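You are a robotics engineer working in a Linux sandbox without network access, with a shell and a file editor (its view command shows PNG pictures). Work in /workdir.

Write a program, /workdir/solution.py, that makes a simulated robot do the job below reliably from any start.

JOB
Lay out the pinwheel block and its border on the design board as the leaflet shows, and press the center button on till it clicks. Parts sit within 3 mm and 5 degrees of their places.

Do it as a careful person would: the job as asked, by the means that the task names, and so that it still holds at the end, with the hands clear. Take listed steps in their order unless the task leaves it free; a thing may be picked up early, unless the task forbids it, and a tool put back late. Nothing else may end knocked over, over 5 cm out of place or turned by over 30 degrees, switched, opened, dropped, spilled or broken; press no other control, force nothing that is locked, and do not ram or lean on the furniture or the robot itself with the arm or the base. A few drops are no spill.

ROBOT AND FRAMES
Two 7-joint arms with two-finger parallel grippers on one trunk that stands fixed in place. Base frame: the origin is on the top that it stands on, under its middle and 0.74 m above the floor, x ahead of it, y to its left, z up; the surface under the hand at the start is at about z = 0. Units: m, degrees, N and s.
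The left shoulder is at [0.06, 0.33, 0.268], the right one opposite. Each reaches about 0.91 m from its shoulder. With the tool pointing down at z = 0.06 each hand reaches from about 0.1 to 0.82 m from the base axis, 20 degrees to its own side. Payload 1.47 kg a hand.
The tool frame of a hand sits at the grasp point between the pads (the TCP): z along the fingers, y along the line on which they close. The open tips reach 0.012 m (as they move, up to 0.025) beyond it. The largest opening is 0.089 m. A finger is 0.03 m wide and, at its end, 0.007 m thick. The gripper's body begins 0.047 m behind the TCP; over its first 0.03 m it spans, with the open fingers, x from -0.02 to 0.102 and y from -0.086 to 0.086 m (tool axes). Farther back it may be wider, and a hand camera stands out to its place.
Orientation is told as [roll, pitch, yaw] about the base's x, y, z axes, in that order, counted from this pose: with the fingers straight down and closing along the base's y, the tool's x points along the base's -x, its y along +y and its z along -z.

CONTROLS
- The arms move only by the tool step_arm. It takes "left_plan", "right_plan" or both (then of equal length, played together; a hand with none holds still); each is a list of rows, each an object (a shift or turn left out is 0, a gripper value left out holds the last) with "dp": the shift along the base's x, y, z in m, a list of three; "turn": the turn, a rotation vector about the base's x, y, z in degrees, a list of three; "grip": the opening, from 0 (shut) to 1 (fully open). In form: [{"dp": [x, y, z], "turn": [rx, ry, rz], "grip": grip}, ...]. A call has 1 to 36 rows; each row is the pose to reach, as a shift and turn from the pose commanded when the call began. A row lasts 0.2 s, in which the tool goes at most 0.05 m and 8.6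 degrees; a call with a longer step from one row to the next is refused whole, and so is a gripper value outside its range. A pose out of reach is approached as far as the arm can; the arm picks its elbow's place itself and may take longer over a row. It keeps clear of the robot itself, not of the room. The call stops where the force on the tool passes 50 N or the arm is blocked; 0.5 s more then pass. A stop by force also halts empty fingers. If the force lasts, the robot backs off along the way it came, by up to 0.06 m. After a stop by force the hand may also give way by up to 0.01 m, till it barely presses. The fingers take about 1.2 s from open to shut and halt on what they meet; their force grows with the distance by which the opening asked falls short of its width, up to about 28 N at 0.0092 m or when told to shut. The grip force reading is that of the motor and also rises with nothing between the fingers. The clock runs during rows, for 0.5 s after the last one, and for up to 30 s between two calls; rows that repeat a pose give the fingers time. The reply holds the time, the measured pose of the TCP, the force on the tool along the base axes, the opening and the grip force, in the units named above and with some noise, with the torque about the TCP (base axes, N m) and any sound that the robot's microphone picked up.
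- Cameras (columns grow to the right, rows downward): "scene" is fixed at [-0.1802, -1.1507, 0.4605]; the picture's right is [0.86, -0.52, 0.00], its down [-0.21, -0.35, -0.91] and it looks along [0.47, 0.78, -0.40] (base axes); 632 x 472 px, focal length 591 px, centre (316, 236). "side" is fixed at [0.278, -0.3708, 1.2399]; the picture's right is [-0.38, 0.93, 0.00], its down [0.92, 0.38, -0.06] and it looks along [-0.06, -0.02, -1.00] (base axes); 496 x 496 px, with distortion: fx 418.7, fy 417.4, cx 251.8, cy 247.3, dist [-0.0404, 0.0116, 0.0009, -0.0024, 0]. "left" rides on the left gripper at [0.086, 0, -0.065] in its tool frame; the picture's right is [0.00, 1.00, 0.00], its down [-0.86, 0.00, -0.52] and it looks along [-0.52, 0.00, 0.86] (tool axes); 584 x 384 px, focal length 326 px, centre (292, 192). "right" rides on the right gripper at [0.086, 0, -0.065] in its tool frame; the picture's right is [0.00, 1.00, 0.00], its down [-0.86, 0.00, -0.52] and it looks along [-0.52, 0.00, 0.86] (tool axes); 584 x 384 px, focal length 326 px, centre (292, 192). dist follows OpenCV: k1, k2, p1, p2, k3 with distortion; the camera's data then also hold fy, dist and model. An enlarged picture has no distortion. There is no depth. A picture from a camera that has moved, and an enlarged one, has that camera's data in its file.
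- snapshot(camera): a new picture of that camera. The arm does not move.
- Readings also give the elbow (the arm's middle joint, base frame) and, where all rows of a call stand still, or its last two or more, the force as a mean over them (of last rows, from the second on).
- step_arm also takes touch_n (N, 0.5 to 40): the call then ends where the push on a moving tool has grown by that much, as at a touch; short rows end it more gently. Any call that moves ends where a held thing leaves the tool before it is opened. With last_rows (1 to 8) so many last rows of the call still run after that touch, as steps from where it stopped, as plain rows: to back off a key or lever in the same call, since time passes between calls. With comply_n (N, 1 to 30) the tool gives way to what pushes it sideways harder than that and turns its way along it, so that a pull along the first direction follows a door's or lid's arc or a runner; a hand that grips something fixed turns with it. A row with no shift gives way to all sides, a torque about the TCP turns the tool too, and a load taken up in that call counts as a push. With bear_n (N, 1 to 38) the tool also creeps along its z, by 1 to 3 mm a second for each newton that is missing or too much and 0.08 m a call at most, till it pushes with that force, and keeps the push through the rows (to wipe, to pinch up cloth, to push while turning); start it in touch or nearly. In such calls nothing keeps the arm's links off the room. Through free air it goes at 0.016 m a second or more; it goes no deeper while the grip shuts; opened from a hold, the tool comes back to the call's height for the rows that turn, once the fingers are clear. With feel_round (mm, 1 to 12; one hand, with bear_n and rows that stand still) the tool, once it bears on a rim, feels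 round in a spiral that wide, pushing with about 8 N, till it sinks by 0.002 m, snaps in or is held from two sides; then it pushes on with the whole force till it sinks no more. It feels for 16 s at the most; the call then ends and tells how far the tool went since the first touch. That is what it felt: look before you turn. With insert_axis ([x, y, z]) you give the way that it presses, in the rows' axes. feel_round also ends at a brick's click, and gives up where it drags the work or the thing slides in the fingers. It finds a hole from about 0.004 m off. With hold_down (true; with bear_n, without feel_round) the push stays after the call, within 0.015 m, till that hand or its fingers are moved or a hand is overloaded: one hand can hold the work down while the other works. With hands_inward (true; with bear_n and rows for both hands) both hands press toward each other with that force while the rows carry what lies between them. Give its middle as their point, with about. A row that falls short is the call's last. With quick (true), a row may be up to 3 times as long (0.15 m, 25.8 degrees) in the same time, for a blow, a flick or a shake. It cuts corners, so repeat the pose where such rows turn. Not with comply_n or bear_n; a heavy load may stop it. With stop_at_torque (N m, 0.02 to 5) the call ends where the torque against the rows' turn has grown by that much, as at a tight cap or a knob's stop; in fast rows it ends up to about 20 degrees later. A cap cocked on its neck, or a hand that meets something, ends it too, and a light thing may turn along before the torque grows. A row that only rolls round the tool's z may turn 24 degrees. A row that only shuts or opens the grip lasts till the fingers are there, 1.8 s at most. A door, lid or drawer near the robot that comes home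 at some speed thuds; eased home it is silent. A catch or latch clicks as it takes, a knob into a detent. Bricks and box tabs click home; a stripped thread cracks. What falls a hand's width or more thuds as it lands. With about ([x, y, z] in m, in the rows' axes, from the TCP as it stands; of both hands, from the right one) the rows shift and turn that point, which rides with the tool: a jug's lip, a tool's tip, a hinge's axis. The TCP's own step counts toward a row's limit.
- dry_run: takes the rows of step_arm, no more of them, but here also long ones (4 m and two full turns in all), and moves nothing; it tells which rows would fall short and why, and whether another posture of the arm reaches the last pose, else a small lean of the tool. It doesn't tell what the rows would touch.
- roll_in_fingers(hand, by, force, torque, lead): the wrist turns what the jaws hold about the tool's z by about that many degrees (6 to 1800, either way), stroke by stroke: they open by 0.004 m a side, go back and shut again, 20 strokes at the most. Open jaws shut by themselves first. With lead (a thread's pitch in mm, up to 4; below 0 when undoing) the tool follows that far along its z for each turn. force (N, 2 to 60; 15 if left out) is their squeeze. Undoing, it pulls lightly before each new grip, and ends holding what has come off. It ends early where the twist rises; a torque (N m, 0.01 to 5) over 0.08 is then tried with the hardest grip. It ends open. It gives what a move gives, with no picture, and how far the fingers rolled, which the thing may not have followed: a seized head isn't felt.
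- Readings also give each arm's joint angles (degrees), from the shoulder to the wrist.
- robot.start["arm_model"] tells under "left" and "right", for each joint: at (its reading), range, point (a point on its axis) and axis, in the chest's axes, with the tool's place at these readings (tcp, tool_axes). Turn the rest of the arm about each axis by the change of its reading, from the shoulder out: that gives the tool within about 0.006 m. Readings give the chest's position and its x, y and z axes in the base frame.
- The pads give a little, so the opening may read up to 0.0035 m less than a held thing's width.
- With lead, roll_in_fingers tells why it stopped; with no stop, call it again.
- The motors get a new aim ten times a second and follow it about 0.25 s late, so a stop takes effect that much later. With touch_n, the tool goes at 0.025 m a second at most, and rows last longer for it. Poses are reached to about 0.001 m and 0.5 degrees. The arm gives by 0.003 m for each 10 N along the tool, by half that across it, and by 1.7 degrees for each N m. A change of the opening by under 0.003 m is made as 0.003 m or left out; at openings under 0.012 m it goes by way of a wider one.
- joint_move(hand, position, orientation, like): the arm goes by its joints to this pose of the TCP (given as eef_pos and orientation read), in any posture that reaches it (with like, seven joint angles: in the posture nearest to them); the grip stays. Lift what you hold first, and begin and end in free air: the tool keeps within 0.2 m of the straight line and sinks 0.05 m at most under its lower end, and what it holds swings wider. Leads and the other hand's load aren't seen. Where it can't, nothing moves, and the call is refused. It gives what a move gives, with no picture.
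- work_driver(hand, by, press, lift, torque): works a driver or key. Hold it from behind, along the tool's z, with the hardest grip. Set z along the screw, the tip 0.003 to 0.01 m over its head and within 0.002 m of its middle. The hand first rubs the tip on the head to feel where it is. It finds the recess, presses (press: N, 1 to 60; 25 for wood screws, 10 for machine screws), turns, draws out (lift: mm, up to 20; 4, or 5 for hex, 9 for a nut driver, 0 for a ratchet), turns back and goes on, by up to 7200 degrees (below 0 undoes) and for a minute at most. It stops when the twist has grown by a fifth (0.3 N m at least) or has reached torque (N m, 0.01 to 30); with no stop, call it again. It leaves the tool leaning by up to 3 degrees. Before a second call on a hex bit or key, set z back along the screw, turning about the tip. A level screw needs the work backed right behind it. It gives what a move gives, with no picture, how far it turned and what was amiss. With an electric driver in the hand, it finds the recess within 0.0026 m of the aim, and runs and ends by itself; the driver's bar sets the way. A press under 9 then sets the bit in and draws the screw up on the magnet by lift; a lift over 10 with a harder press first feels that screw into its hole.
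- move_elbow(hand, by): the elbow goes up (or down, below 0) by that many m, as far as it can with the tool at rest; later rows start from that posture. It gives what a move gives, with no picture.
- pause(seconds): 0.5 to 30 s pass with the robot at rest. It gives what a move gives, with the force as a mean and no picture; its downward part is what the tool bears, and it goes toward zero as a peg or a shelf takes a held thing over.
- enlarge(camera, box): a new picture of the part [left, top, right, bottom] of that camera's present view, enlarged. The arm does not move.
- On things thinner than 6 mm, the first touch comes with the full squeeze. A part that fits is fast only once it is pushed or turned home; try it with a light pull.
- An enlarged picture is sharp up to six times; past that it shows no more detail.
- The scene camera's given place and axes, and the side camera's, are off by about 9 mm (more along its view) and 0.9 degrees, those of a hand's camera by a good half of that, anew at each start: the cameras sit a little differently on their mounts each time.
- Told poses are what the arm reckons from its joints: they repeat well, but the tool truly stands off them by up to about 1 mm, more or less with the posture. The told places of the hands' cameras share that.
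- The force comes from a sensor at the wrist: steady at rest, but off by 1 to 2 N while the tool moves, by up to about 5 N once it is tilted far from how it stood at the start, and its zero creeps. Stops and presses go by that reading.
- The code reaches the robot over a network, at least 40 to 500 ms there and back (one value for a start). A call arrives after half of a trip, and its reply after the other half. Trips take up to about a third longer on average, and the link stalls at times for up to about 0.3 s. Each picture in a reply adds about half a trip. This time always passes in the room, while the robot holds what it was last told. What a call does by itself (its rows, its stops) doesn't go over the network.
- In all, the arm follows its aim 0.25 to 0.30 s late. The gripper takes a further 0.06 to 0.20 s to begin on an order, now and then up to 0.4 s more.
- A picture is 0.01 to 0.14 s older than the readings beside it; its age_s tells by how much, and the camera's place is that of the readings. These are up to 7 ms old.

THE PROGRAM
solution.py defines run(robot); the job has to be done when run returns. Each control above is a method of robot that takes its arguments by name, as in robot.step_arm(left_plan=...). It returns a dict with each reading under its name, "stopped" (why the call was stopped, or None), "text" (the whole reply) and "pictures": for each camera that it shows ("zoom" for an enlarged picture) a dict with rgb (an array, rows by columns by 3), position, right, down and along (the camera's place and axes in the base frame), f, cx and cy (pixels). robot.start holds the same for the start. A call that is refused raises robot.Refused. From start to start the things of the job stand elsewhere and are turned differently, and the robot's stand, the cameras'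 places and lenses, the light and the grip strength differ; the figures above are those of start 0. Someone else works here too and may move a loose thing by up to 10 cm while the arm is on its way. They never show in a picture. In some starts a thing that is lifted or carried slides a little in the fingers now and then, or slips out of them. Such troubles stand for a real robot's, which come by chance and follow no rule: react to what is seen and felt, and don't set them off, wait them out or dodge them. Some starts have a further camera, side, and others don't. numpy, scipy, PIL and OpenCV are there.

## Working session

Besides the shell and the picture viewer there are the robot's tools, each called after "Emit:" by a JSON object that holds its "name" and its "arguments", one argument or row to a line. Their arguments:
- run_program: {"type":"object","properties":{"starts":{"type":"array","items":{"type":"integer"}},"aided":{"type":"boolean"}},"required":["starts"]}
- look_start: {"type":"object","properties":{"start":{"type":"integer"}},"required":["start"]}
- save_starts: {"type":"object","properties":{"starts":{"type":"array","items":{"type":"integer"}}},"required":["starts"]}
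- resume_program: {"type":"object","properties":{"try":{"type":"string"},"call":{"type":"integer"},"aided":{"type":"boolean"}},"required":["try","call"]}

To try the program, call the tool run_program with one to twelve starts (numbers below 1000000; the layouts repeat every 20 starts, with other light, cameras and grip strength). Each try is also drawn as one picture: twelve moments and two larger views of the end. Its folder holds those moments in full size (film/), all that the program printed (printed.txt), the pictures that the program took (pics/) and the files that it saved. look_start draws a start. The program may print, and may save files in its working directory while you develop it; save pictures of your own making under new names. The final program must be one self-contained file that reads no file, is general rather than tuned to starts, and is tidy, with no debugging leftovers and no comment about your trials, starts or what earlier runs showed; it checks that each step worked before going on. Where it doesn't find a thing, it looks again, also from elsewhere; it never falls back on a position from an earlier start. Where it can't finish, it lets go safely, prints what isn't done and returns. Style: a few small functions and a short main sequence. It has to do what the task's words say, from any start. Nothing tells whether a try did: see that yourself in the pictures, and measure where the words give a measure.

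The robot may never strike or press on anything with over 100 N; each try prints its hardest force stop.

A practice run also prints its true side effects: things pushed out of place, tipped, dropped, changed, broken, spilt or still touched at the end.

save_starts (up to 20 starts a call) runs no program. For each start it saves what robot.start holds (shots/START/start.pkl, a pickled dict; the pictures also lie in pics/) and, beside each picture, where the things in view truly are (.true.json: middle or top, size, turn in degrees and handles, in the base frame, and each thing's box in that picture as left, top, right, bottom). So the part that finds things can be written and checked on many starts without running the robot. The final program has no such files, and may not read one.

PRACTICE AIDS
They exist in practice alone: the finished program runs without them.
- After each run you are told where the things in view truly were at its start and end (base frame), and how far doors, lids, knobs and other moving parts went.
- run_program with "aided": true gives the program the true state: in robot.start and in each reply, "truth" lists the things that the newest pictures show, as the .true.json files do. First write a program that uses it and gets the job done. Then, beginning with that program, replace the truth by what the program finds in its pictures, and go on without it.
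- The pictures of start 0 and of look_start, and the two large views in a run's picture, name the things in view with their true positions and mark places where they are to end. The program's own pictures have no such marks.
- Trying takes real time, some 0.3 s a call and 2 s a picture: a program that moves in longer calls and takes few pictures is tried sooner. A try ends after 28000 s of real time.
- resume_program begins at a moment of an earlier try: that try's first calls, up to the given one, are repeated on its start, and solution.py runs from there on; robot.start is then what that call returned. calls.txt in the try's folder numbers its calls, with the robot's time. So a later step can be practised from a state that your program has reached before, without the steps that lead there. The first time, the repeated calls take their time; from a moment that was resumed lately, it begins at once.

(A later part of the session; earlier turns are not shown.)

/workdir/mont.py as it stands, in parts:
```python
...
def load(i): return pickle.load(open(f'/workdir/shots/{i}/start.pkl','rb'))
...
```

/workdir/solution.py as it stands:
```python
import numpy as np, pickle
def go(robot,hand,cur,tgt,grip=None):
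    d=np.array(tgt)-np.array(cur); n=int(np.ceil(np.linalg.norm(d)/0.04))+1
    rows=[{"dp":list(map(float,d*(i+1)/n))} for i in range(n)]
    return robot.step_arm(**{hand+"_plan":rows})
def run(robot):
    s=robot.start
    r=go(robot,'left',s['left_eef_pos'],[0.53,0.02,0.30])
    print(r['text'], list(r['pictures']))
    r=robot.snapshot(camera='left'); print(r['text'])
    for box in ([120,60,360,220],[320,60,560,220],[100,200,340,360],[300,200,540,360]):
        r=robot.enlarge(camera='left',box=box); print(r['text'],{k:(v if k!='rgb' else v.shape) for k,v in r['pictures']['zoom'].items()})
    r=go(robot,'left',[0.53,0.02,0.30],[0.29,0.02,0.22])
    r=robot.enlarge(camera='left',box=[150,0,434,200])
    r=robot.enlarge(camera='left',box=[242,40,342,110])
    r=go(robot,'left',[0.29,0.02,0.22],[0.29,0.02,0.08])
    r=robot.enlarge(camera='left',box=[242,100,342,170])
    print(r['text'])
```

View /tmp/a.png

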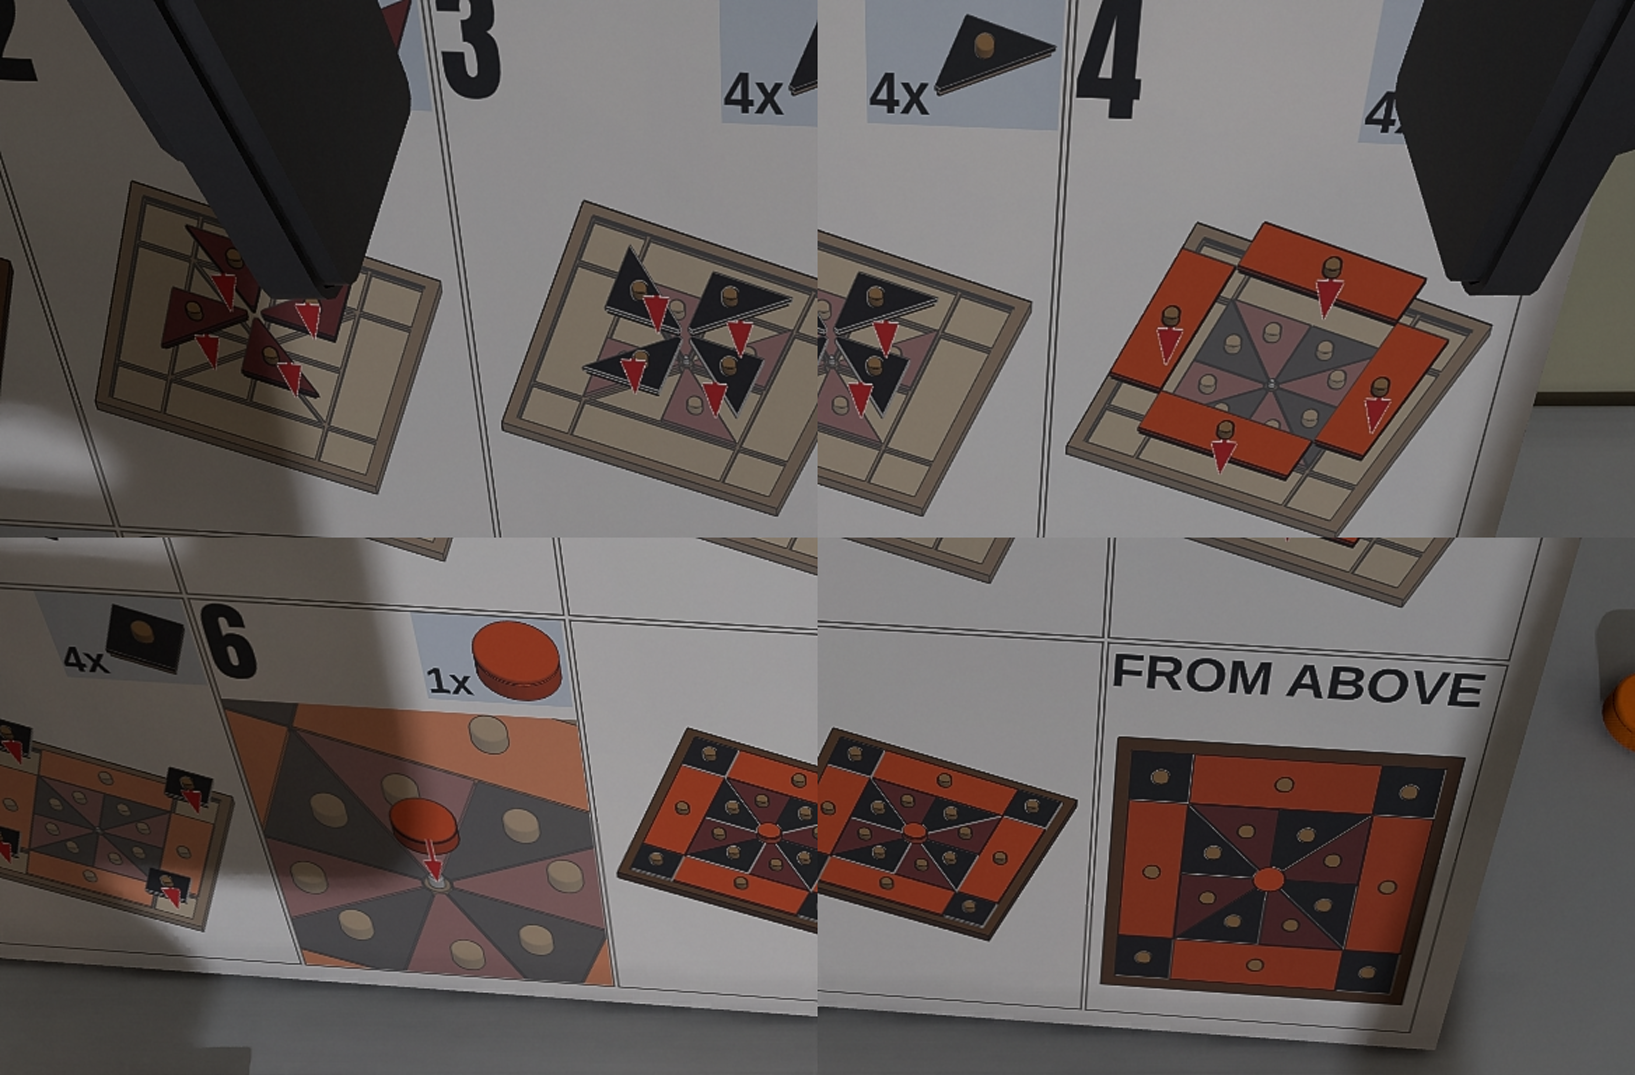

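View /tmp/b.png

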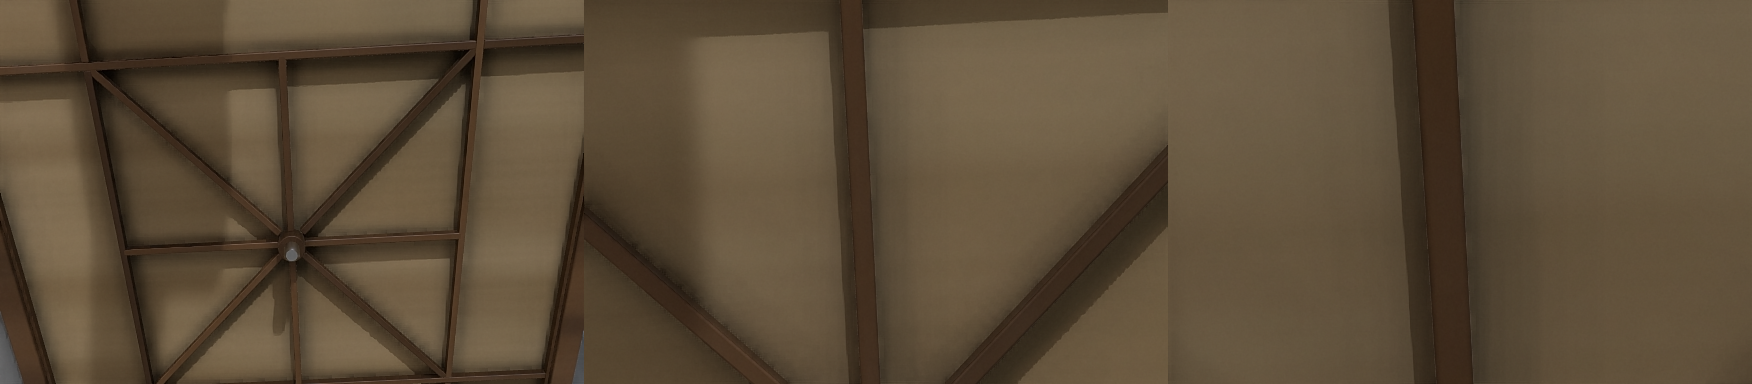

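View /workdir/runs/002_start13/film.png

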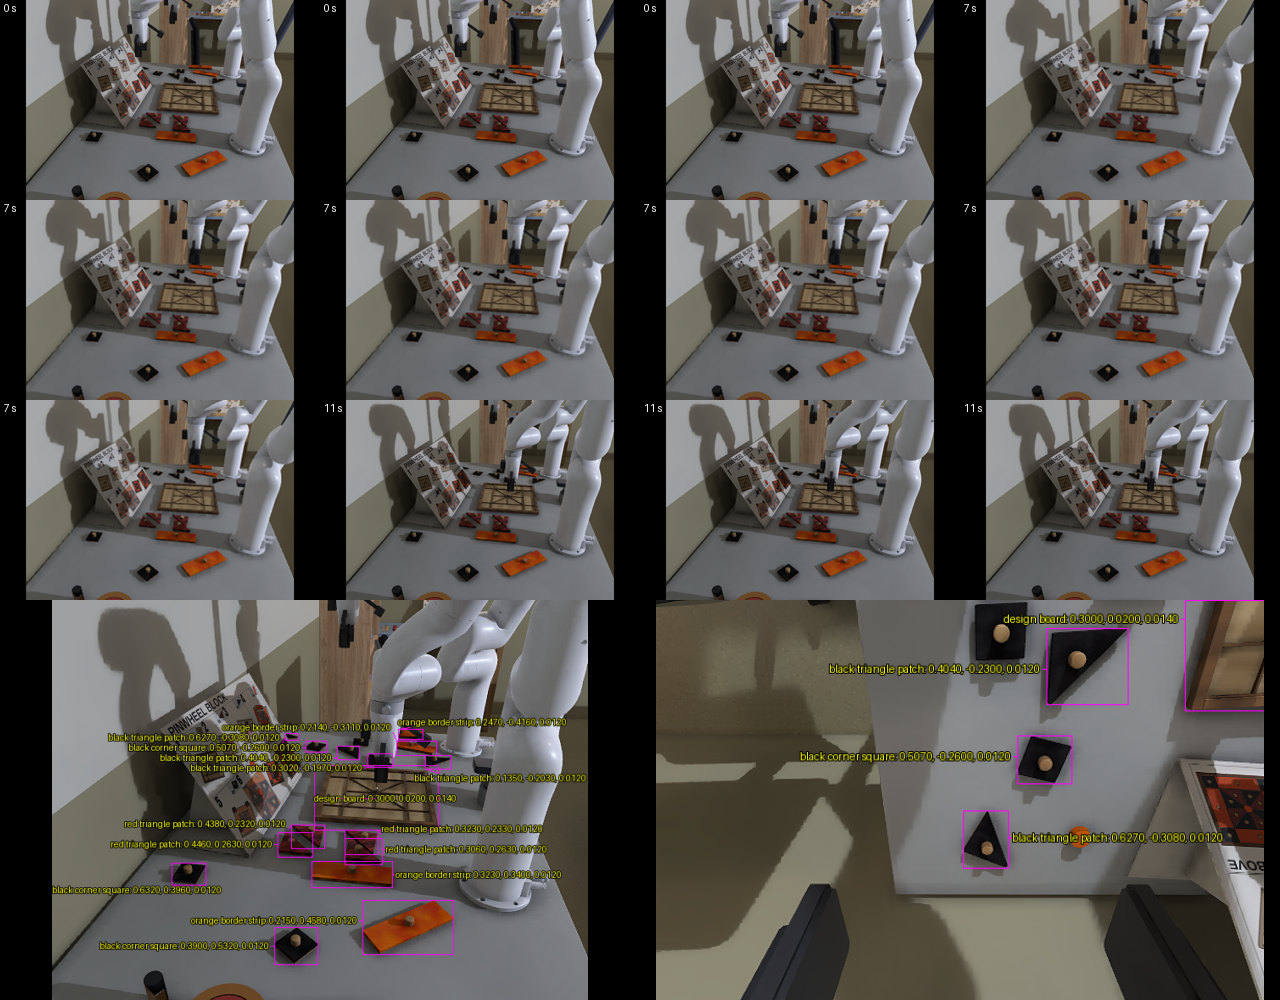

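```bash
cd /workdir; mkdir -p dev; cat > dev/ex_head.py <<'E'
import numpy as np, pickle
from scipy.spatial.transform import Rotation as Rot
class A:
    def __init__(s,robot): s.r=robot; s.last=robot.start; s.n=0; s.log=[]
    def pose(s,h): return np.array(s.last[h+'_eef_pos']),Rot.from_euler('xyz',s.last[h+'_orientation'],degrees=True)
    def go(s,h,p,rpy=(0,0,0),grip=None,step=0.04,extra=1,**kw):
        p0,R0=s.pose(h); d=np.array(p)-p0
        R=rpy if isinstance(rpy,Rot) else Rot.from_euler('xyz',rpy,degrees=True)
        rv=(R*R0.inv()).as_rotvec(degrees=True)
        n=max(1,int(np.ceil(max(np.linalg.norm(d)/step,np.linalg.norm(rv)/8))))
        rows=[{"dp":list(map(float,d*min(1,(i+1)/n))),"turn":list(map(float,rv*min(1,(i+1)/n)))} for i in range(n+extra)]
        if grip is not None:
            for r in rows: r['grip']=grip
        s.last=s.r.step_arm(**{h+"_plan":rows},**kw); L=s.last
        print('go',h,np.round(p,4),'->',L[h+'_eef_pos'],L[h+'_orientation'],'F',L[h+'_force'],'w',L[h+'_gripper_width'],L[h+'_grasp_force'],'t',L['time_s'],L['stopped'])
        return L
    def grip(s,h,g):
        s.last=L=s.r.step_arm(**{h+"_plan":[{'grip':g}]})
        print('grip',g,L[h+'_eef_pos'],'F',L[h+'_force'],'w',L[h+'_gripper_width'],L[h+'_grasp_force'],'t',L['time_s'],L['stopped'])
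    def shot(s,h,box=None,tag=''):
        r=s.r.snapshot(camera=h) if box is None else s.r.enlarge(camera=h,box=box)
        p=dict(r['pictures'][h if box is None else 'zoom']); p['hand']=h; p['pos'],R=s.pose(h); p['rpy']=s.last[h+'_orientation']; p['tag']=tag; p['keys']=list(r)
        s.log.append(p); pickle.dump(s.log,open('log.pkl','wb'))
E
cat dev/ex_head.py > solution.py; cat >> solution.py <<'E'
def run(robot):
    a=A(robot); h='left'
    a.go(h,[0.40,0.02,0.26]); a.shot(h)
    a.go(h,[0.30,0.02,0.20]); a.shot(h)
    a.go(h,[0.22,0.02,0.16]); a.shot(h)
    for yaw in (-90,-45,30):
        c,s_=np.cos(np.radians(yaw)),np.sin(np.radians(yaw))
        a.go(h,[0.30+0.0*c,0.02+0.0*s_,0.18],(0,0,yaw)); a.shot(h)
    a.go(h,[0.33,0.02,0.20],(0,31,0)); a.shot(h)
    a.shot(h,[146,96,438,288])
    a.go(h,[0.29,0.02,0.06]); a.shot(h); a.shot(h,[232,150,352,230],'post')
    a.go(h,[0.39,0.12,0.06]); a.shot(h); a.shot(h,[202,130,382,250],'corner')
    a.go(h,[0.20,0.12,0.06]); a.shot(h); a.shot(h,[202,30,382,150],'corner')
    # red triangle / strip / square close
    a.go(h,[0.20,0.12,0.08])
    a.go(h,[0.31,0.25,0.08]); a.shot(h); a.shot(h,[146,96,438,288],'tri')
    a.go(h,[0.323,0.34,0.08]); a.shot(h)
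    # heights by touch
    a.go(h,[0.40,0.42,0.08],grip=0.0); a.grip(h,0.0)
    a.go(h,[0.40,0.42,0.035]); a.go(h,[0.40,0.42,0.01],step=0.002,touch_n=3); print(a.last['text']); a.shot(h)
    a.go(h,[0.40,0.42,0.035]); a.grip(h,0.16); a.go(h,[0.40,0.42,0.01],step=0.002,touch_n=3)
    a.go(h,[0.40,0.42,0.035]); a.grip(h,0.33); a.go(h,[0.40,0.42,0.01],step=0.002,touch_n=3); a.shot(h)
    a.go(h,[0.40,0.42,0.035]); a.grip(h,0.5); a.go(h,[0.40,0.42,0.01],step=0.002,touch_n=3)
    a.go(h,[0.40,0.42,0.08]); a.grip(h,0.0)
    for xy in ([0.295,0.125],[0.293,0.155]):
        a.go(h,xy+[0.08]); a.go(h,xy+[0.05]); a.go(h,xy+[0.02],step=0.002,touch_n=3); a.shot(h); a.go(h,xy+[0.08])
    # pick the strip
    a.go(h,[0.323,0.34,0.08],grip=0.4); a.go(h,[0.323,0.34,0.034]); a.shot(h); a.grip(h,0); a.shot(h)
    a.go(h,[0.323,0.34,0.07]); a.shot(h)
    a.go(h,[0.295,0.125,0.07],(0,0,3)); a.shot(h)
    a.go(h,[0.295,0.125,0.055],(0,0,3)); a.shot(h)
    a.go(h,[0.295,0.125,0.03],(0,0,3),step=0.002,touch_n=3); a.shot(h)
    print(robot.dry_run(left_plan=[{'dp':[0,0,0.05]},{'dp':[0,-0.7,0.05]},{'dp':[-0.15,0.2,0.05]},{'dp':[0,0,0.05],'turn':[0,0,120]}]))
E
```

```text
(no output)
```

Emit:
{"name": "run_program", "arguments": {
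  "starts": [13]
}}

```text
start 13: the program ran to its end; ended at 99 s after 71 calls; force stops 0; side effects: pw strip0 is still touched; picture: runs/003_start13/film.png
truly, at the start (base frame, m): design board middle [0.3, 0.02, 0.014], turned -87.0 degrees; red triangle patch middle [0.323, 0.233, 0.012], turned -93.0 degrees; red triangle patch middle [0.306, 0.263, 0.012], turned 90.0 degrees; red triangle patch middle [0.438, 0.232, 0.012], turned -87.0 degrees; red triangle patch middle [0.446, 0.263, 0.012], turned 90.0 degrees; black triangle patch middle [0.302, -0.197, 0.012], turned -88.0 degrees; black triangle patch middle [0.135, -0.203, 0.012], turned 179.0 degrees; black triangle patch middle [0.627, -0.308, 0.012], turned 154.0 degrees; black triangle patch middle [0.404, -0.23, 0.012], turned 94.0 degrees; orange border strip middle [0.323, 0.34, 0.012], turned -88.0 degrees; orange border strip middle [0.215, 0.458, 0.012], turned -52.0 degrees; orange border strip middle [0.214, -0.311, 0.012], turned -105.0 degrees; orange border strip middle [0.247, -0.416, 0.012], turned -88.0 degrees; black corner square middle [0.39, 0.532, 0.012], turned 145.0 degrees; black corner square middle [0.632, 0.396, 0.012], turned 92.0 degrees; black corner square middle [0.507, -0.26, 0.012], turned 165.0 degrees
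truly, at the end (base frame, m): design board middle [0.3, 0.02, 0.014], turned -87.0 degrees; red triangle patch middle [0.323, 0.233, 0.012], turned -93.0 degrees; red triangle patch middle [0.306, 0.263, 0.012], turned 90.0 degrees; red triangle patch middle [0.438, 0.232, 0.012], turned -87.0 degrees; red triangle patch middle [0.446, 0.263, 0.012], turned 90.0 degrees; black triangle patch middle [0.302, -0.197, 0.012], turned -88.0 degrees; black triangle patch middle [0.135, -0.203, 0.012], turned 179.0 degrees; black triangle patch middle [0.627, -0.308, 0.012], turned 154.0 degrees; black triangle patch middle [0.404, -0.23, 0.012], turned 94.0 degrees; orange border strip middle [0.295, 0.125, 0.027], turned -85.0 degrees; orange border strip middle [0.215, 0.458, 0.012], turned -52.0 degrees; orange border strip middle [0.214, -0.311, 0.012], turned -105.0 degrees; orange border strip middle [0.247, -0.416, 0.012], turned -88.0 degrees; black corner square middle [0.39, 0.532, 0.012], turned 145.0 degrees; black corner square middle [0.632, 0.396, 0.012], turned 92.0 degrees; black corner square middle [0.507, -0.26, 0.012], turned 165.0 degrees
8 ] -> [0.295, 0.1253, 0.0799] [0.2, -0.1, 0.1] F [-0.2, 0.2, 0.1] w 0.0 22.3 t 68.6 None
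go left [0.295 0.125 0.05 ] -> [0.2954, 0.1254, 0.0505] [0.0, 0.3, -0.4] F [-0.3, 0.0, 0.2] w 0.0 22.3 t 69.9 None
go left [0.295 0.125 0.02 ] -> [0.2949, 0.1243, 0.0334] [0.0, 0.1, 0.0] F [-0.2, 0.2, 0.0] w 0.0 21.8 t 73.0 stopped in row 11 (left hand): the force on the tool changed by as much as was asked; the commanded pose now lies on the row's line, as far along as the tool got
go left [0.295 0.125 0.08 ] -> [0.2948, 0.1254, 0.0802] [0.0, 0.1, 0.0] F [-0.1, 0.0, 0.1] w 0.0 22.1 t 75.2 None
go left [0.293 0.155 0.08 ] -> [0.293, 0.1549, 0.0794] [-0.1, -0.4, 0.1] F [-0.2, -0.1, 0.1] w 0.0 22.3 t 76.5 None
go left [0.293 0.155 0.05 ] -> [0.293, 0.155, 0.0503] [0.2, 0.3, 0.0] F [-0.3, 0.0, 0.3] w 0.0 22.1 t 77.8 None
go left [0.293 0.155 0.02 ] -> [0.293, 0.1546, 0.0404] [0.2, 0.2, 0.0] F [-1.2, 1.2, 4.0] w 0.0 22.4 t 80.1 stopped in row 7 (left hand): the force on the tool changed by as much as was asked; the commanded pose now lies on the row's line, as far along as the tool got
go left [0.293 0.155 0.08 ] -> [0.2928, 0.1554, 0.0802] [-0.3, -0.4, -0.1] F [-0.3, 0.0, 0.2] w 0.0 22.0 t 82.0 None
go left [0.323 0.34  0.08 ] -> [0.3223, 0.3403, 0.0793] [0.2, 0.1, -0.1] F [-0.2, -0.1, 0.4] w 0.036 0.1 t 84.3 None
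go left [0.323 0.34  0.034] -> [0.3238, 0.3396, 0.0349] [0.2, 0.1, -0.1] F [-0.3, 0.2, 0.4] w 0.036 0.1 t 86.0 None
grip 0 [0.324, 0.3397, 0.0354] F [0.0, 0.5, 1.8] w 0.0149 27.7 t 88.4 None
go left [0.323 0.34  0.07 ] -> [0.3231, 0.3396, 0.0689] [-0.4, 0.4, -0.1] F [-0.1, -0.1, 0.1] w 0.0149 27.7 t 90.3 None
go left [0.295 0.125 0.07 ] -> [0.2943, 0.1248, 0.0701] [0.1, -0.4, 3.0] F [-0.5, 0.2, -0.4] w 0.0149 27.9 t 93.5 None
go left [0.295 0.125 0.055] -> [0.295, 0.1261, 0.0553] [0.1, 0.1, 3.0] F [-0.4, -0.2, -0.2] w 0.0149 27.9 t 95.4 None
go left [0.295 0.125 0.03 ] -> [0.2955, 0.125, 0.0512] [0.1, 0.1, 3.0] F [-0.2, -0.1, 0.2] w 0.0149 27.6 t 97.8 stopped in row 4 (left hand): the force on the tool changed by as much as was asked; the commanded pose now lies on the row's line, as far along as the tool got
{'stopped': None, 'text': 'left hand would fall short: row 2, 3, 4 (row 2: the arm is stretched; short by 0.225 m and 0.0 degrees; another posture of the arm reaches the last pose)', 'left hand would fall short': 'row 2, 3, 4 (row 2: the arm is stretched; short by 0.225 m and 0.0 degrees; another posture of the arm reaches the last pose)', 'pictures': {}}
```

```bash
cd /workdir; cut -c1-150 runs/003_start13/printed.txt | head -62; ls runs/003_start13; cat > dev/sheet.py <<'E'
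import sys,pickle,cv2,numpy as np
def sheet(ims,cols,out,sc=1,gain=1):
    ims=[cv2.resize(np.clip(i*float(gain),0,255).astype(np.uint8),(int(584*sc),int(384*sc)),interpolation=cv2.INTER_CUBIC if sc>1 else cv2.INTER_AREA) for i in ims]
    while len(ims)%cols: ims.append(ims[0]*0)
    cv2.imwrite(out,np.vstack([np.hstack(ims[i:i+cols]) for i in range(0,len(ims),cols)])[...,::-1])
if __name__=='__main__':
    L=pickle.load(open(sys.argv[1],'rb')); idx=eval(sys.argv[2])
    sheet([L[i]['rgb'] for i in idx],int(sys.argv[3]),'/tmp/a.png',float(sys.argv[4]) if len(sys.argv)>4 else 1,float(sys.argv[5]) if len(sys.argv)>5 else 1)
E
python3 dev/sheet.py runs/003_start13/log.pkl "range(6,15)" 3 1 1.6; cp /tmp/a.png /tmp/b.png;  python3 dev/sheet.py runs/003_start13/log.pkl "[15,16,18,21,22,23,24,25,26]" 3 1 1.6
```

```text
go left [0.4  0.02 0.26] -> [0.4002, 0.0204, 0.2592] [0.0, -0.2, 0.0] F [0.1, 0.2, 0.1] w 0.0888 0.1 t 1.8 None
go left [0.3  0.02 0.2 ] -> [0.2995, 0.0202, 0.2001] [0.0, 0.2, -0.1] F [0.0, 0.1, 0.2] w 0.0888 0.2 t 4.1 None
go left [0.22 0.02 0.16] -> [0.2198, 0.0196, 0.1607] [0.2, 0.0, 0.2] F [0.0, -0.2, 0.0] w 0.0888 0.1 t 6.3 None
go left [0.3  0.02 0.18] -> [0.3009, 0.0202, 0.1797] [0.0, -0.2, -90.1] F [-0.2, -0.1, 0.1] w 0.0888 0.0 t 10.5 None
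go left [0.3  0.02 0.18] -> [0.2996, 0.0197, 0.1802] [-0.1, 0.2, -45.1] F [0.2, -0.1, 0.0] w 0.0888 0.1 t 13.5 None
go left [0.3  0.02 0.18] -> [0.2999, 0.02, 0.1801] [0.1, -0.1, 30.1] F [0.1, 0.0, 0.0] w 0.0888 0.1 t 17.2 None
go left [0.33 0.02 0.2 ] -> [0.3299, 0.0202, 0.1995] [-0.2, 31.0, -0.1] F [-0.1, -0.1, 0.0] w 0.0888 0.1 t 20.2 None
go left [0.29 0.02 0.06] -> [0.2903, 0.0204, 0.0602] [0.0, 0.0, 0.2] F [-0.1, 0.1, 0.3] w 0.0888 0.0 t 23.4 None
go left [0.39 0.12 0.06] -> [0.3896, 0.1199, 0.0608] [-0.1, 0.0, 0.2] F [-0.2, 0.0, 0.3] w 0.0888 0.0 t 26.6 None
go left [0.2  0.12 0.06] -> [0.2001, 0.1199, 0.0591] [-0.1, 0.0, -0.2] F [0.2, 0.0, 0.2] w 0.0888 0.0 t 29.9 None
go left [0.2  0.12 0.08] -> [0.2003, 0.1199, 0.08] [0.2, 0.0, -0.2] F [0.0, 0.0, -0.1] w 0.0888 0.1 t 32.5 None
go left [0.31 0.25 0.08] -> [0.3105, 0.2502, 0.0805] [-0.2, 0.1, 0.2] F [0.1, -0.1, 0.3] w 0.0888 0.0 t 34.6 None
go left [0.323 0.34  0.08 ] -> [0.3223, 0.3397, 0.0804] [0.2, 0.0, 0.1] F [-0.1, -0.1, 0.2] w 0.0888 0.0 t 37.5 None
go left [0.4  0.42 0.08] -> [0.4006, 0.4205, 0.0789] [-0.2, -0.1, 0.0] F [0.1, -0.1, 0.2] w 0.004 1.3 t 40.0 None
grip 0.0 [0.4002, 0.42, 0.0788] F [0.1, -0.2, 0.2] w 0.0 20.5 t 41.2 None
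go left [0.4   0.42  0.035] -> [0.3998, 0.4198, 0.0355] [-0.1, -0.1, 0.0] F [0.0, 0.0, 0.2] w 0.0 20.7 t 42.7 None
go left [0.4  0.42 0.01] -> [0.4002, 0.4199, 0.0244] [-0.1, -0.1, 0.0] F [-0.2, 0.0, 0.6] w 0.0 20.6 t 45.2 stopped in row 8 (left hand): the force on
time_s: 45.2
left_eef_pos: [0.4002, 0.4199, 0.0244]
left_orientation: [-0.1, -0.1, 0.0]
left_force: [-0.2, 0.0, 0.6]
left_ft_torque: [-0.03, -0.04, 0.0]
left_gripper_width: 0.0
left_grasp_force: 20.6
left_joint angles: [74.1, -63.7, -94.1, 146.4, -77.8, 66.0, -143.0]
left_elbow: [0.0383, 0.599, 0.3952]
right_eef_pos: [0.431, -0.3527, 0.312]
right_orientation: [0.0, 0.0, 0.0]
right_force: [-0.3, 0.0, 0.0]
right_ft_torque: [0.0, -0.04, 0.0]
right_gripper_width: 0.0888
right_grasp_force: 0.0
right_joint angles: [-57.4, -30.4, 42.3, 123.0, 20.2, 81.0, 157.4]
right_elbow: [0.0279, -0.2139, 0.5402]
left joints allow a turn about the tool's z of: [30.0, -360.0]
chest position: [-0.0001, -0.0001, 0.2679]
chest axes: [[1.0, 0.0, 0.0], [0.0, 1.0, 0.0], [0.0, 0.0, 1.0]]
stopped in row 8 (left hand): the force on the tool changed by as much as was asked; the commanded pose now lies on the row's line, as far along as th
go left [0.4   0.42  0.035] -> [0.3995, 0.4198, 0.0346] [0.3, 0.3, 0.0] F [0.0, 0.0, 0.2] w 0.0 20.2 t 47.2 None
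grip 0.16 [0.3996, 0.4198, 0.0345] F [-0.1, -0.1, 0.1] w 0.014 0.0 t 48.8 None
go left [0.4  0.42 0.01] -> [0.4, 0.4197, 0.0254] [0.3, 0.3, -0.1] F [-0.3, -0.5, 0.6] w 0.014 0.1 t 51.1 stopped in row 7 (left hand): the force on t
go left [0.4   0.42  0.035] -> [0.4, 0.4206, 0.0352] [-0.1, -0.3, 0.0] F [0.0, -0.2, -0.1] w 0.014 0.1 t 52.5 None
grip 0.33 [0.4001, 0.4207, 0.0351] F [0.0, -0.2, 0.0] w 0.0288 0.1 t 54.0 None
go left [0.4  0.42 0.01] -> [0.4003, 0.4195, 0.0248] [-0.1, -0.2, 0.0] F [-0.3, -0.1, 0.7] w 0.0288 0.0 t 56.3 stopped in row 7 (left hand): the force
go left [0.4   0.42  0.035] -> [0.4001, 0.421, 0.0349] [-0.2, 0.2, 0.0] F [-0.2, -0.1, 0.0] w 0.0288 0.1 t 58.2 None
grip 0.5 [0.4002, 0.421, 0.0348] F [-0.1, 0.0, 0.0] w 0.044 0.1 t 59.8 None
go left [0.4  0.42 0.01] -> [0.4001, 0.4201, 0.0238] [-0.1, 0.2, 0.0] F [-0.6, -0.3, 0.9] w 0.044 0.1 t 62.4 stopped in row 8 (left hand): the force o
go left [0.4  0.42 0.08] -> [0.3994, 0.4202, 0.0797] [-0.1, -0.3, 0.0] F [-0.1, 0.0, -0.3] w 0.044 0.1 t 63.9 None
grip 0.0 [0.3995, 0.4202, 0.0798] F [0.0, 0.1, -0.1] w 0.0 22.1 t 65.9 None
go left [0.295 0.125 0.08 ] -> [0.295, 0.1253, 0.0799] [0.2, -0.1, 0.1] F [-0.2, 0.2, 0.1] w 0.0 22.3 t 68.6 None
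go left [0.295 0.125 0.05 ] -> [0.2954, 0.1254, 0.0505] [0.0, 0.3, -0.4] F [-0.3, 0.0, 0.2] w 0.0 22.3 t 69.9 None
go left [0.295 0.125 0.02 ] -> [0.2949, 0.1243, 0.0334] [0.0, 0.1, 0.0] F [-0.2, 0.2, 0.0] w 0.0 21.8 t 73.0 stopped in row 11 (left hand): the force 
go left [0.295 0.125 0.08 ] -> [0.2948, 0.1254, 0.0802] [0.0, 0.1, 0.0] F [-0.1, 0.0, 0.1] w 0.0 22.1 t 75.2 None
go left [0.293 0.155 0.08 ] -> [0.293, 0.1549, 0.0794] [-0.1, -0.4, 0.1] F [-0.2, -0.1, 0.1] w 0.0 22.3 t 76.5 None
go left [0.293 0.155 0.05 ] -> [0.293, 0.155, 0.0503] [0.2, 0.3, 0.0] F [-0.3, 0.0, 0.3] w 0.0 22.1 t 77.8 None
go left [0.293 0.155 0.02 ] -> [0.293, 0.1546, 0.0404] [0.2, 0.2, 0.0] F [-1.2, 1.2, 4.0] w 0.0 22.4 t 80.1 stopped in row 7 (left hand): the force on
go left [0.293 0.155 0.08 ] -> [0.2928, 0.1554, 0.0802] [-0.3, -0.4, -0.1] F [-0.3, 0.0, 0.2] w 0.0 22.0 t 82.0 None
go left [0.323 0.34  0.08 ] -> [0.3223, 0.3403, 0.0793] [0.2, 0.1, -0.1] F [-0.2, -0.1, 0.4] w 0.036 0.1 t 84.3 None
go left [0.323 0.34  0.034] -> [0.3238, 0.3396, 0.0349] [0.2, 0.1, -0.1] F [-0.3, 0.2, 0.4] w 0.036 0.1 t 86.0 None
grip 0 [0.324, 0.3397, 0.0354] F [0.0, 0.5, 1.8] w 0.0149 27.7 t 88.4 None
go left [0.323 0.34  0.07 ] -> [0.3231, 0.3396, 0.0689] [-0.4, 0.4, -0.1] F [-0.1, -0.1, 0.1] w 0.0149 27.7 t 90.3 None
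go left [0.295 0.125 0.07 ] -> [0.2943, 0.1248, 0.0701] [0.1, -0.4, 3.0] F [-0.5, 0.2, -0.4] w 0.0149 27.9 t 93.5 None
calls.txt
film
film.png
log.pkl
pics
printed.txt
solution.py
```

View /tmp/b.png

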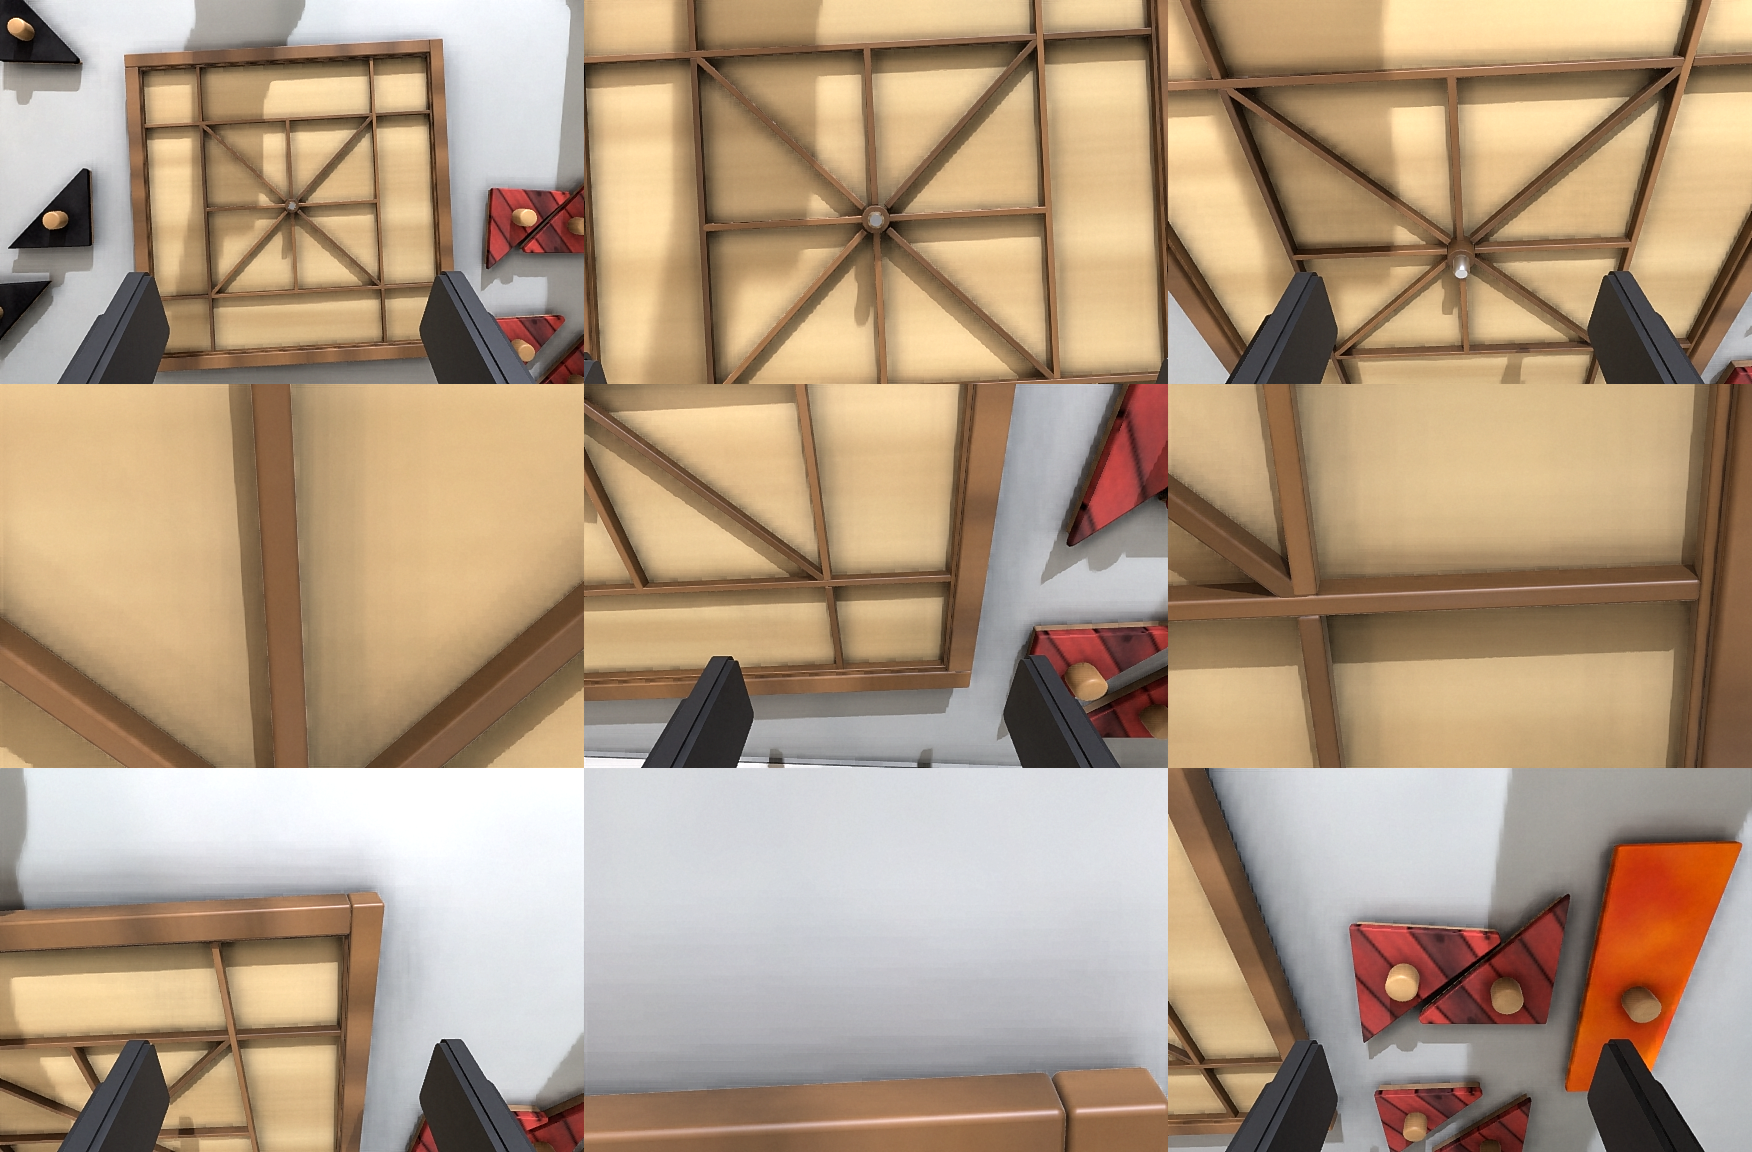

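View /tmp/a.png

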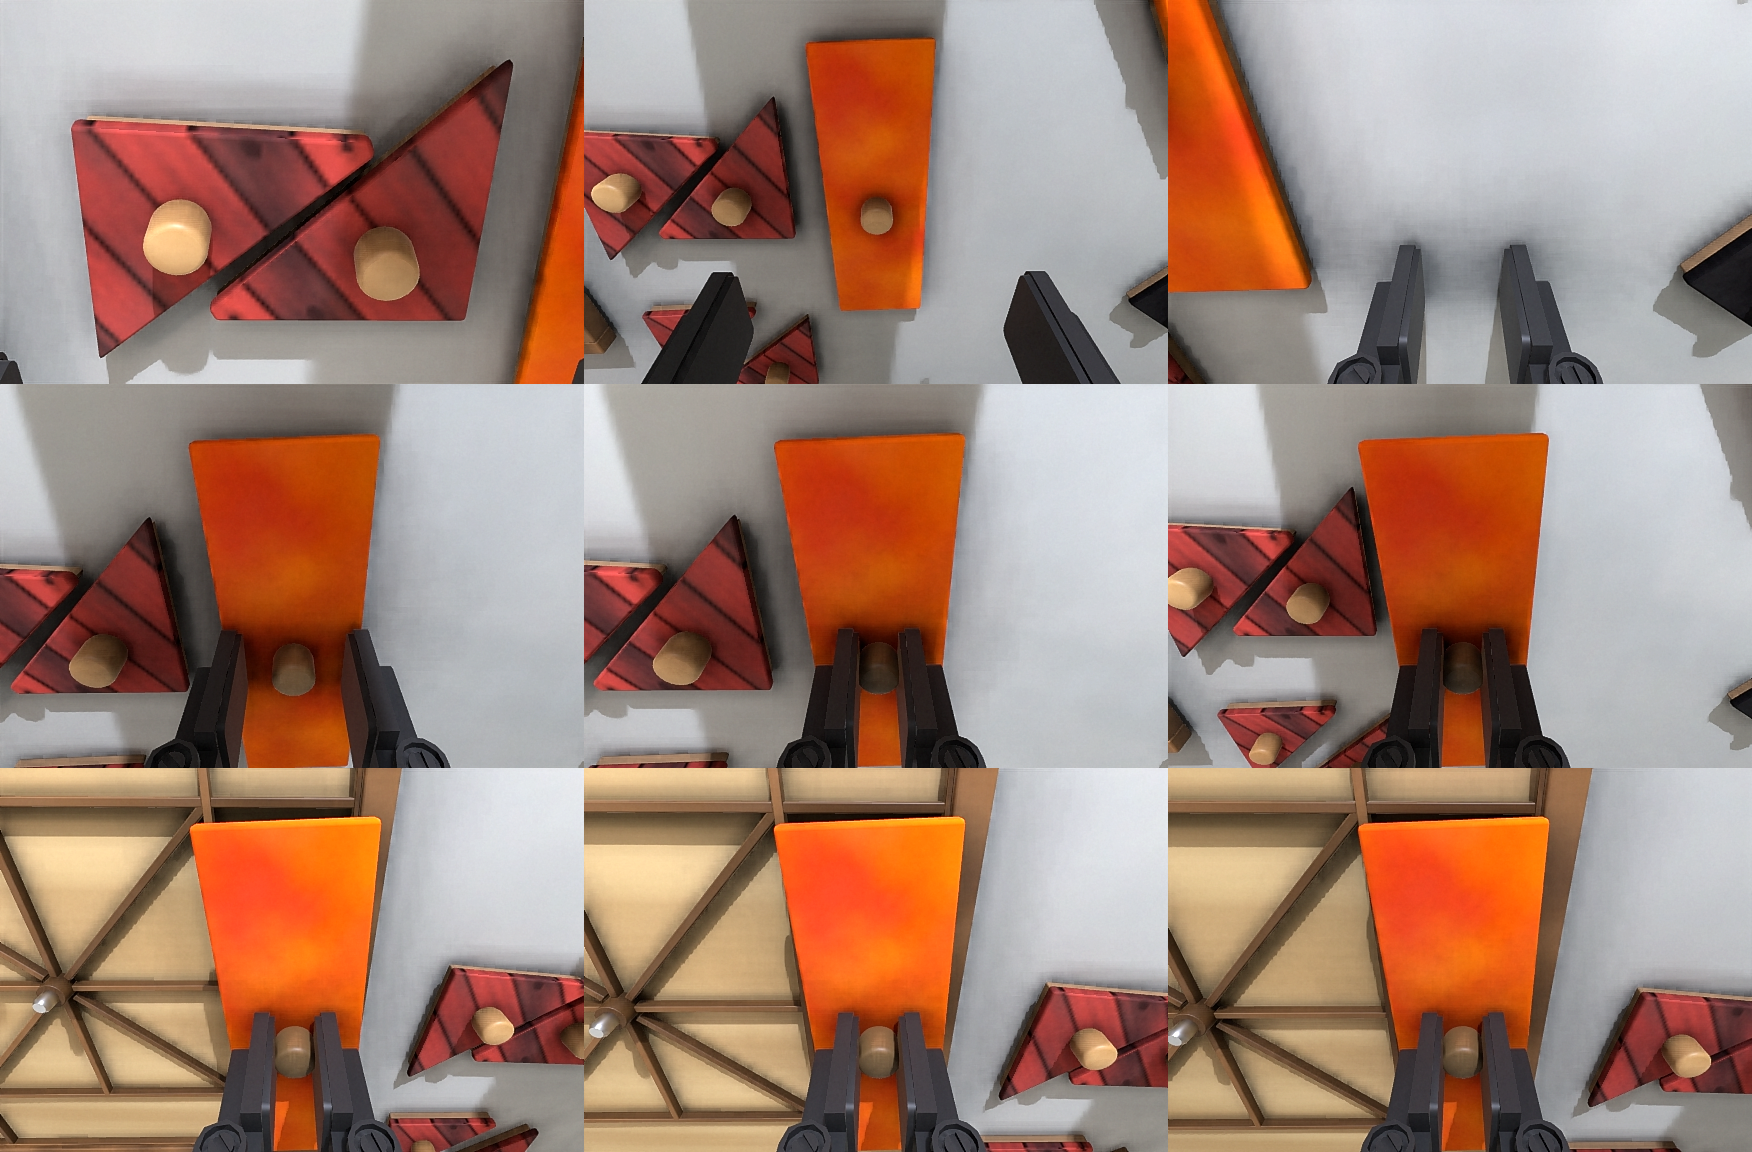

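```bash
cd /workdir; cat dev/ex_head.py > solution.py; cat >> solution.py <<'E'
def aim(a,h,P,wid,tag=''):
    r=a.r.snapshot(camera=h); p=r['pictures'][h]; d=np.array(P)-p['position']; z=d@p['along']
    u,v=p['cx']+p['f']*(d@p['right'])/z,p['cy']+p['f']*(d@p['down'])/z
    w=max(wid/z*p['f']/2,49); box=[int(max(0,u-w)),int(max(0,v-w*.657)),int(min(584,u+w)),int(min(384,v+w*.657))]
    a.shot(h,box,tag)
def run(robot):
    a=A(robot); h='right'
    a.go('left',[0.40,0.30,0.25])
    # black triangle at .302,-.197
    a.go(h,[0.40,-0.25,0.2]); a.shot(h)
    a.go(h,[0.33,-0.197,0.08],(0,0,0)); aim(a,h,[0.302,-0.197,0.008],0.13)
    a.go(h,[0.26,-0.197,0.10],(0,0,0)); aim(a,h,[0.302,-0.197,0.008],0.13)
    a.go(h,[0.44,-0.26,0.08],(0,0,0)); aim(a,h,[0.507,-0.26,0.008],0.1)
    a.go(h,[0.52,-0.26,0.08],(0,0,0)); aim(a,h,[0.507,-0.26,0.008],0.1)
    a.go(h,[0.58,-0.22,0.07],(0,0,0)); a.shot(h); aim(a,h,[0.615,-0.19,0.005],0.09)
    a.go(h,[0.40,-0.22,0.12],(0,0,0))
    a.go(h,[0.36,-0.26,0.07],(0,-35,0)); a.shot(h); aim(a,h,[0.507,-0.26,0.01],0.08);aim(a,h,[0.615,-0.19,0.005],0.08)
    a.go(h,[0.36,-0.26,0.12],(0,0,0))
    a.go(h,[0.25,-0.05,0.12],(0,0,0))
    a.go(h,[0.28,0.02,0.06],(0,0,0)); aim(a,h,[0.30,0.02,0.018],0.05)
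    a.go(h,[0.27,0.02,0.07],(0,-20,0)); aim(a,h,[0.30,0.02,0.018],0.05); aim(a,h,[0.43,0.02,0.012],0.08)
    a.go(h,[0.30,0.02,0.18],(0,0,0)); a.shot(h)
    a.go(h,[0.30,0.02,0.18],(0,0,45)); a.shot(h)
    a.go(h,[0.30,0.02,0.18],(0,0,-45)); a.shot(h)
    a.go(h,[0.30,0.02,0.18],(0,0,-90)); a.shot(h)
    a.go(h,[0.30,-0.08,0.1],(0,0,0)); a.shot(h)
    # hold the square and the triangle up to the other camera
    for P in ([0.507,-0.26],):
        a.go(h,P+[0.1],grip=0.4); a.go(h,P+[0.036]); a.shot(h); a.grip(h,0); a.shot(h); a.go(h,P+[0.1])
        a.go(h,[0.42,-0.12,0.24],(0,0,0)); a.go(h,[0.42,-0.10,0.24],(0,0,0))
        a.go('left',[0.42,0.25,0.2],(0,0,-90)); a.go('left',[0.42,0.1,0.17],(-62,0,-90)[::1] if 0 else Rot.from_euler('z',-90,degrees=True)*Rot.from_euler('y',-60,degrees=True))
        aim(a,'left',[0.42,-0.10,0.21],0.08)
        a.go('left',[0.42,0.1,0.12],Rot.from_euler('z',-90,degrees=True)*Rot.from_euler('y',-75,degrees=True))
        a.go(h,[0.42,-0.03,0.33],(0,0,0))
        aim(a,'left',[0.42,-0.03,0.30],0.08)
E
```

```text
(no output)
```

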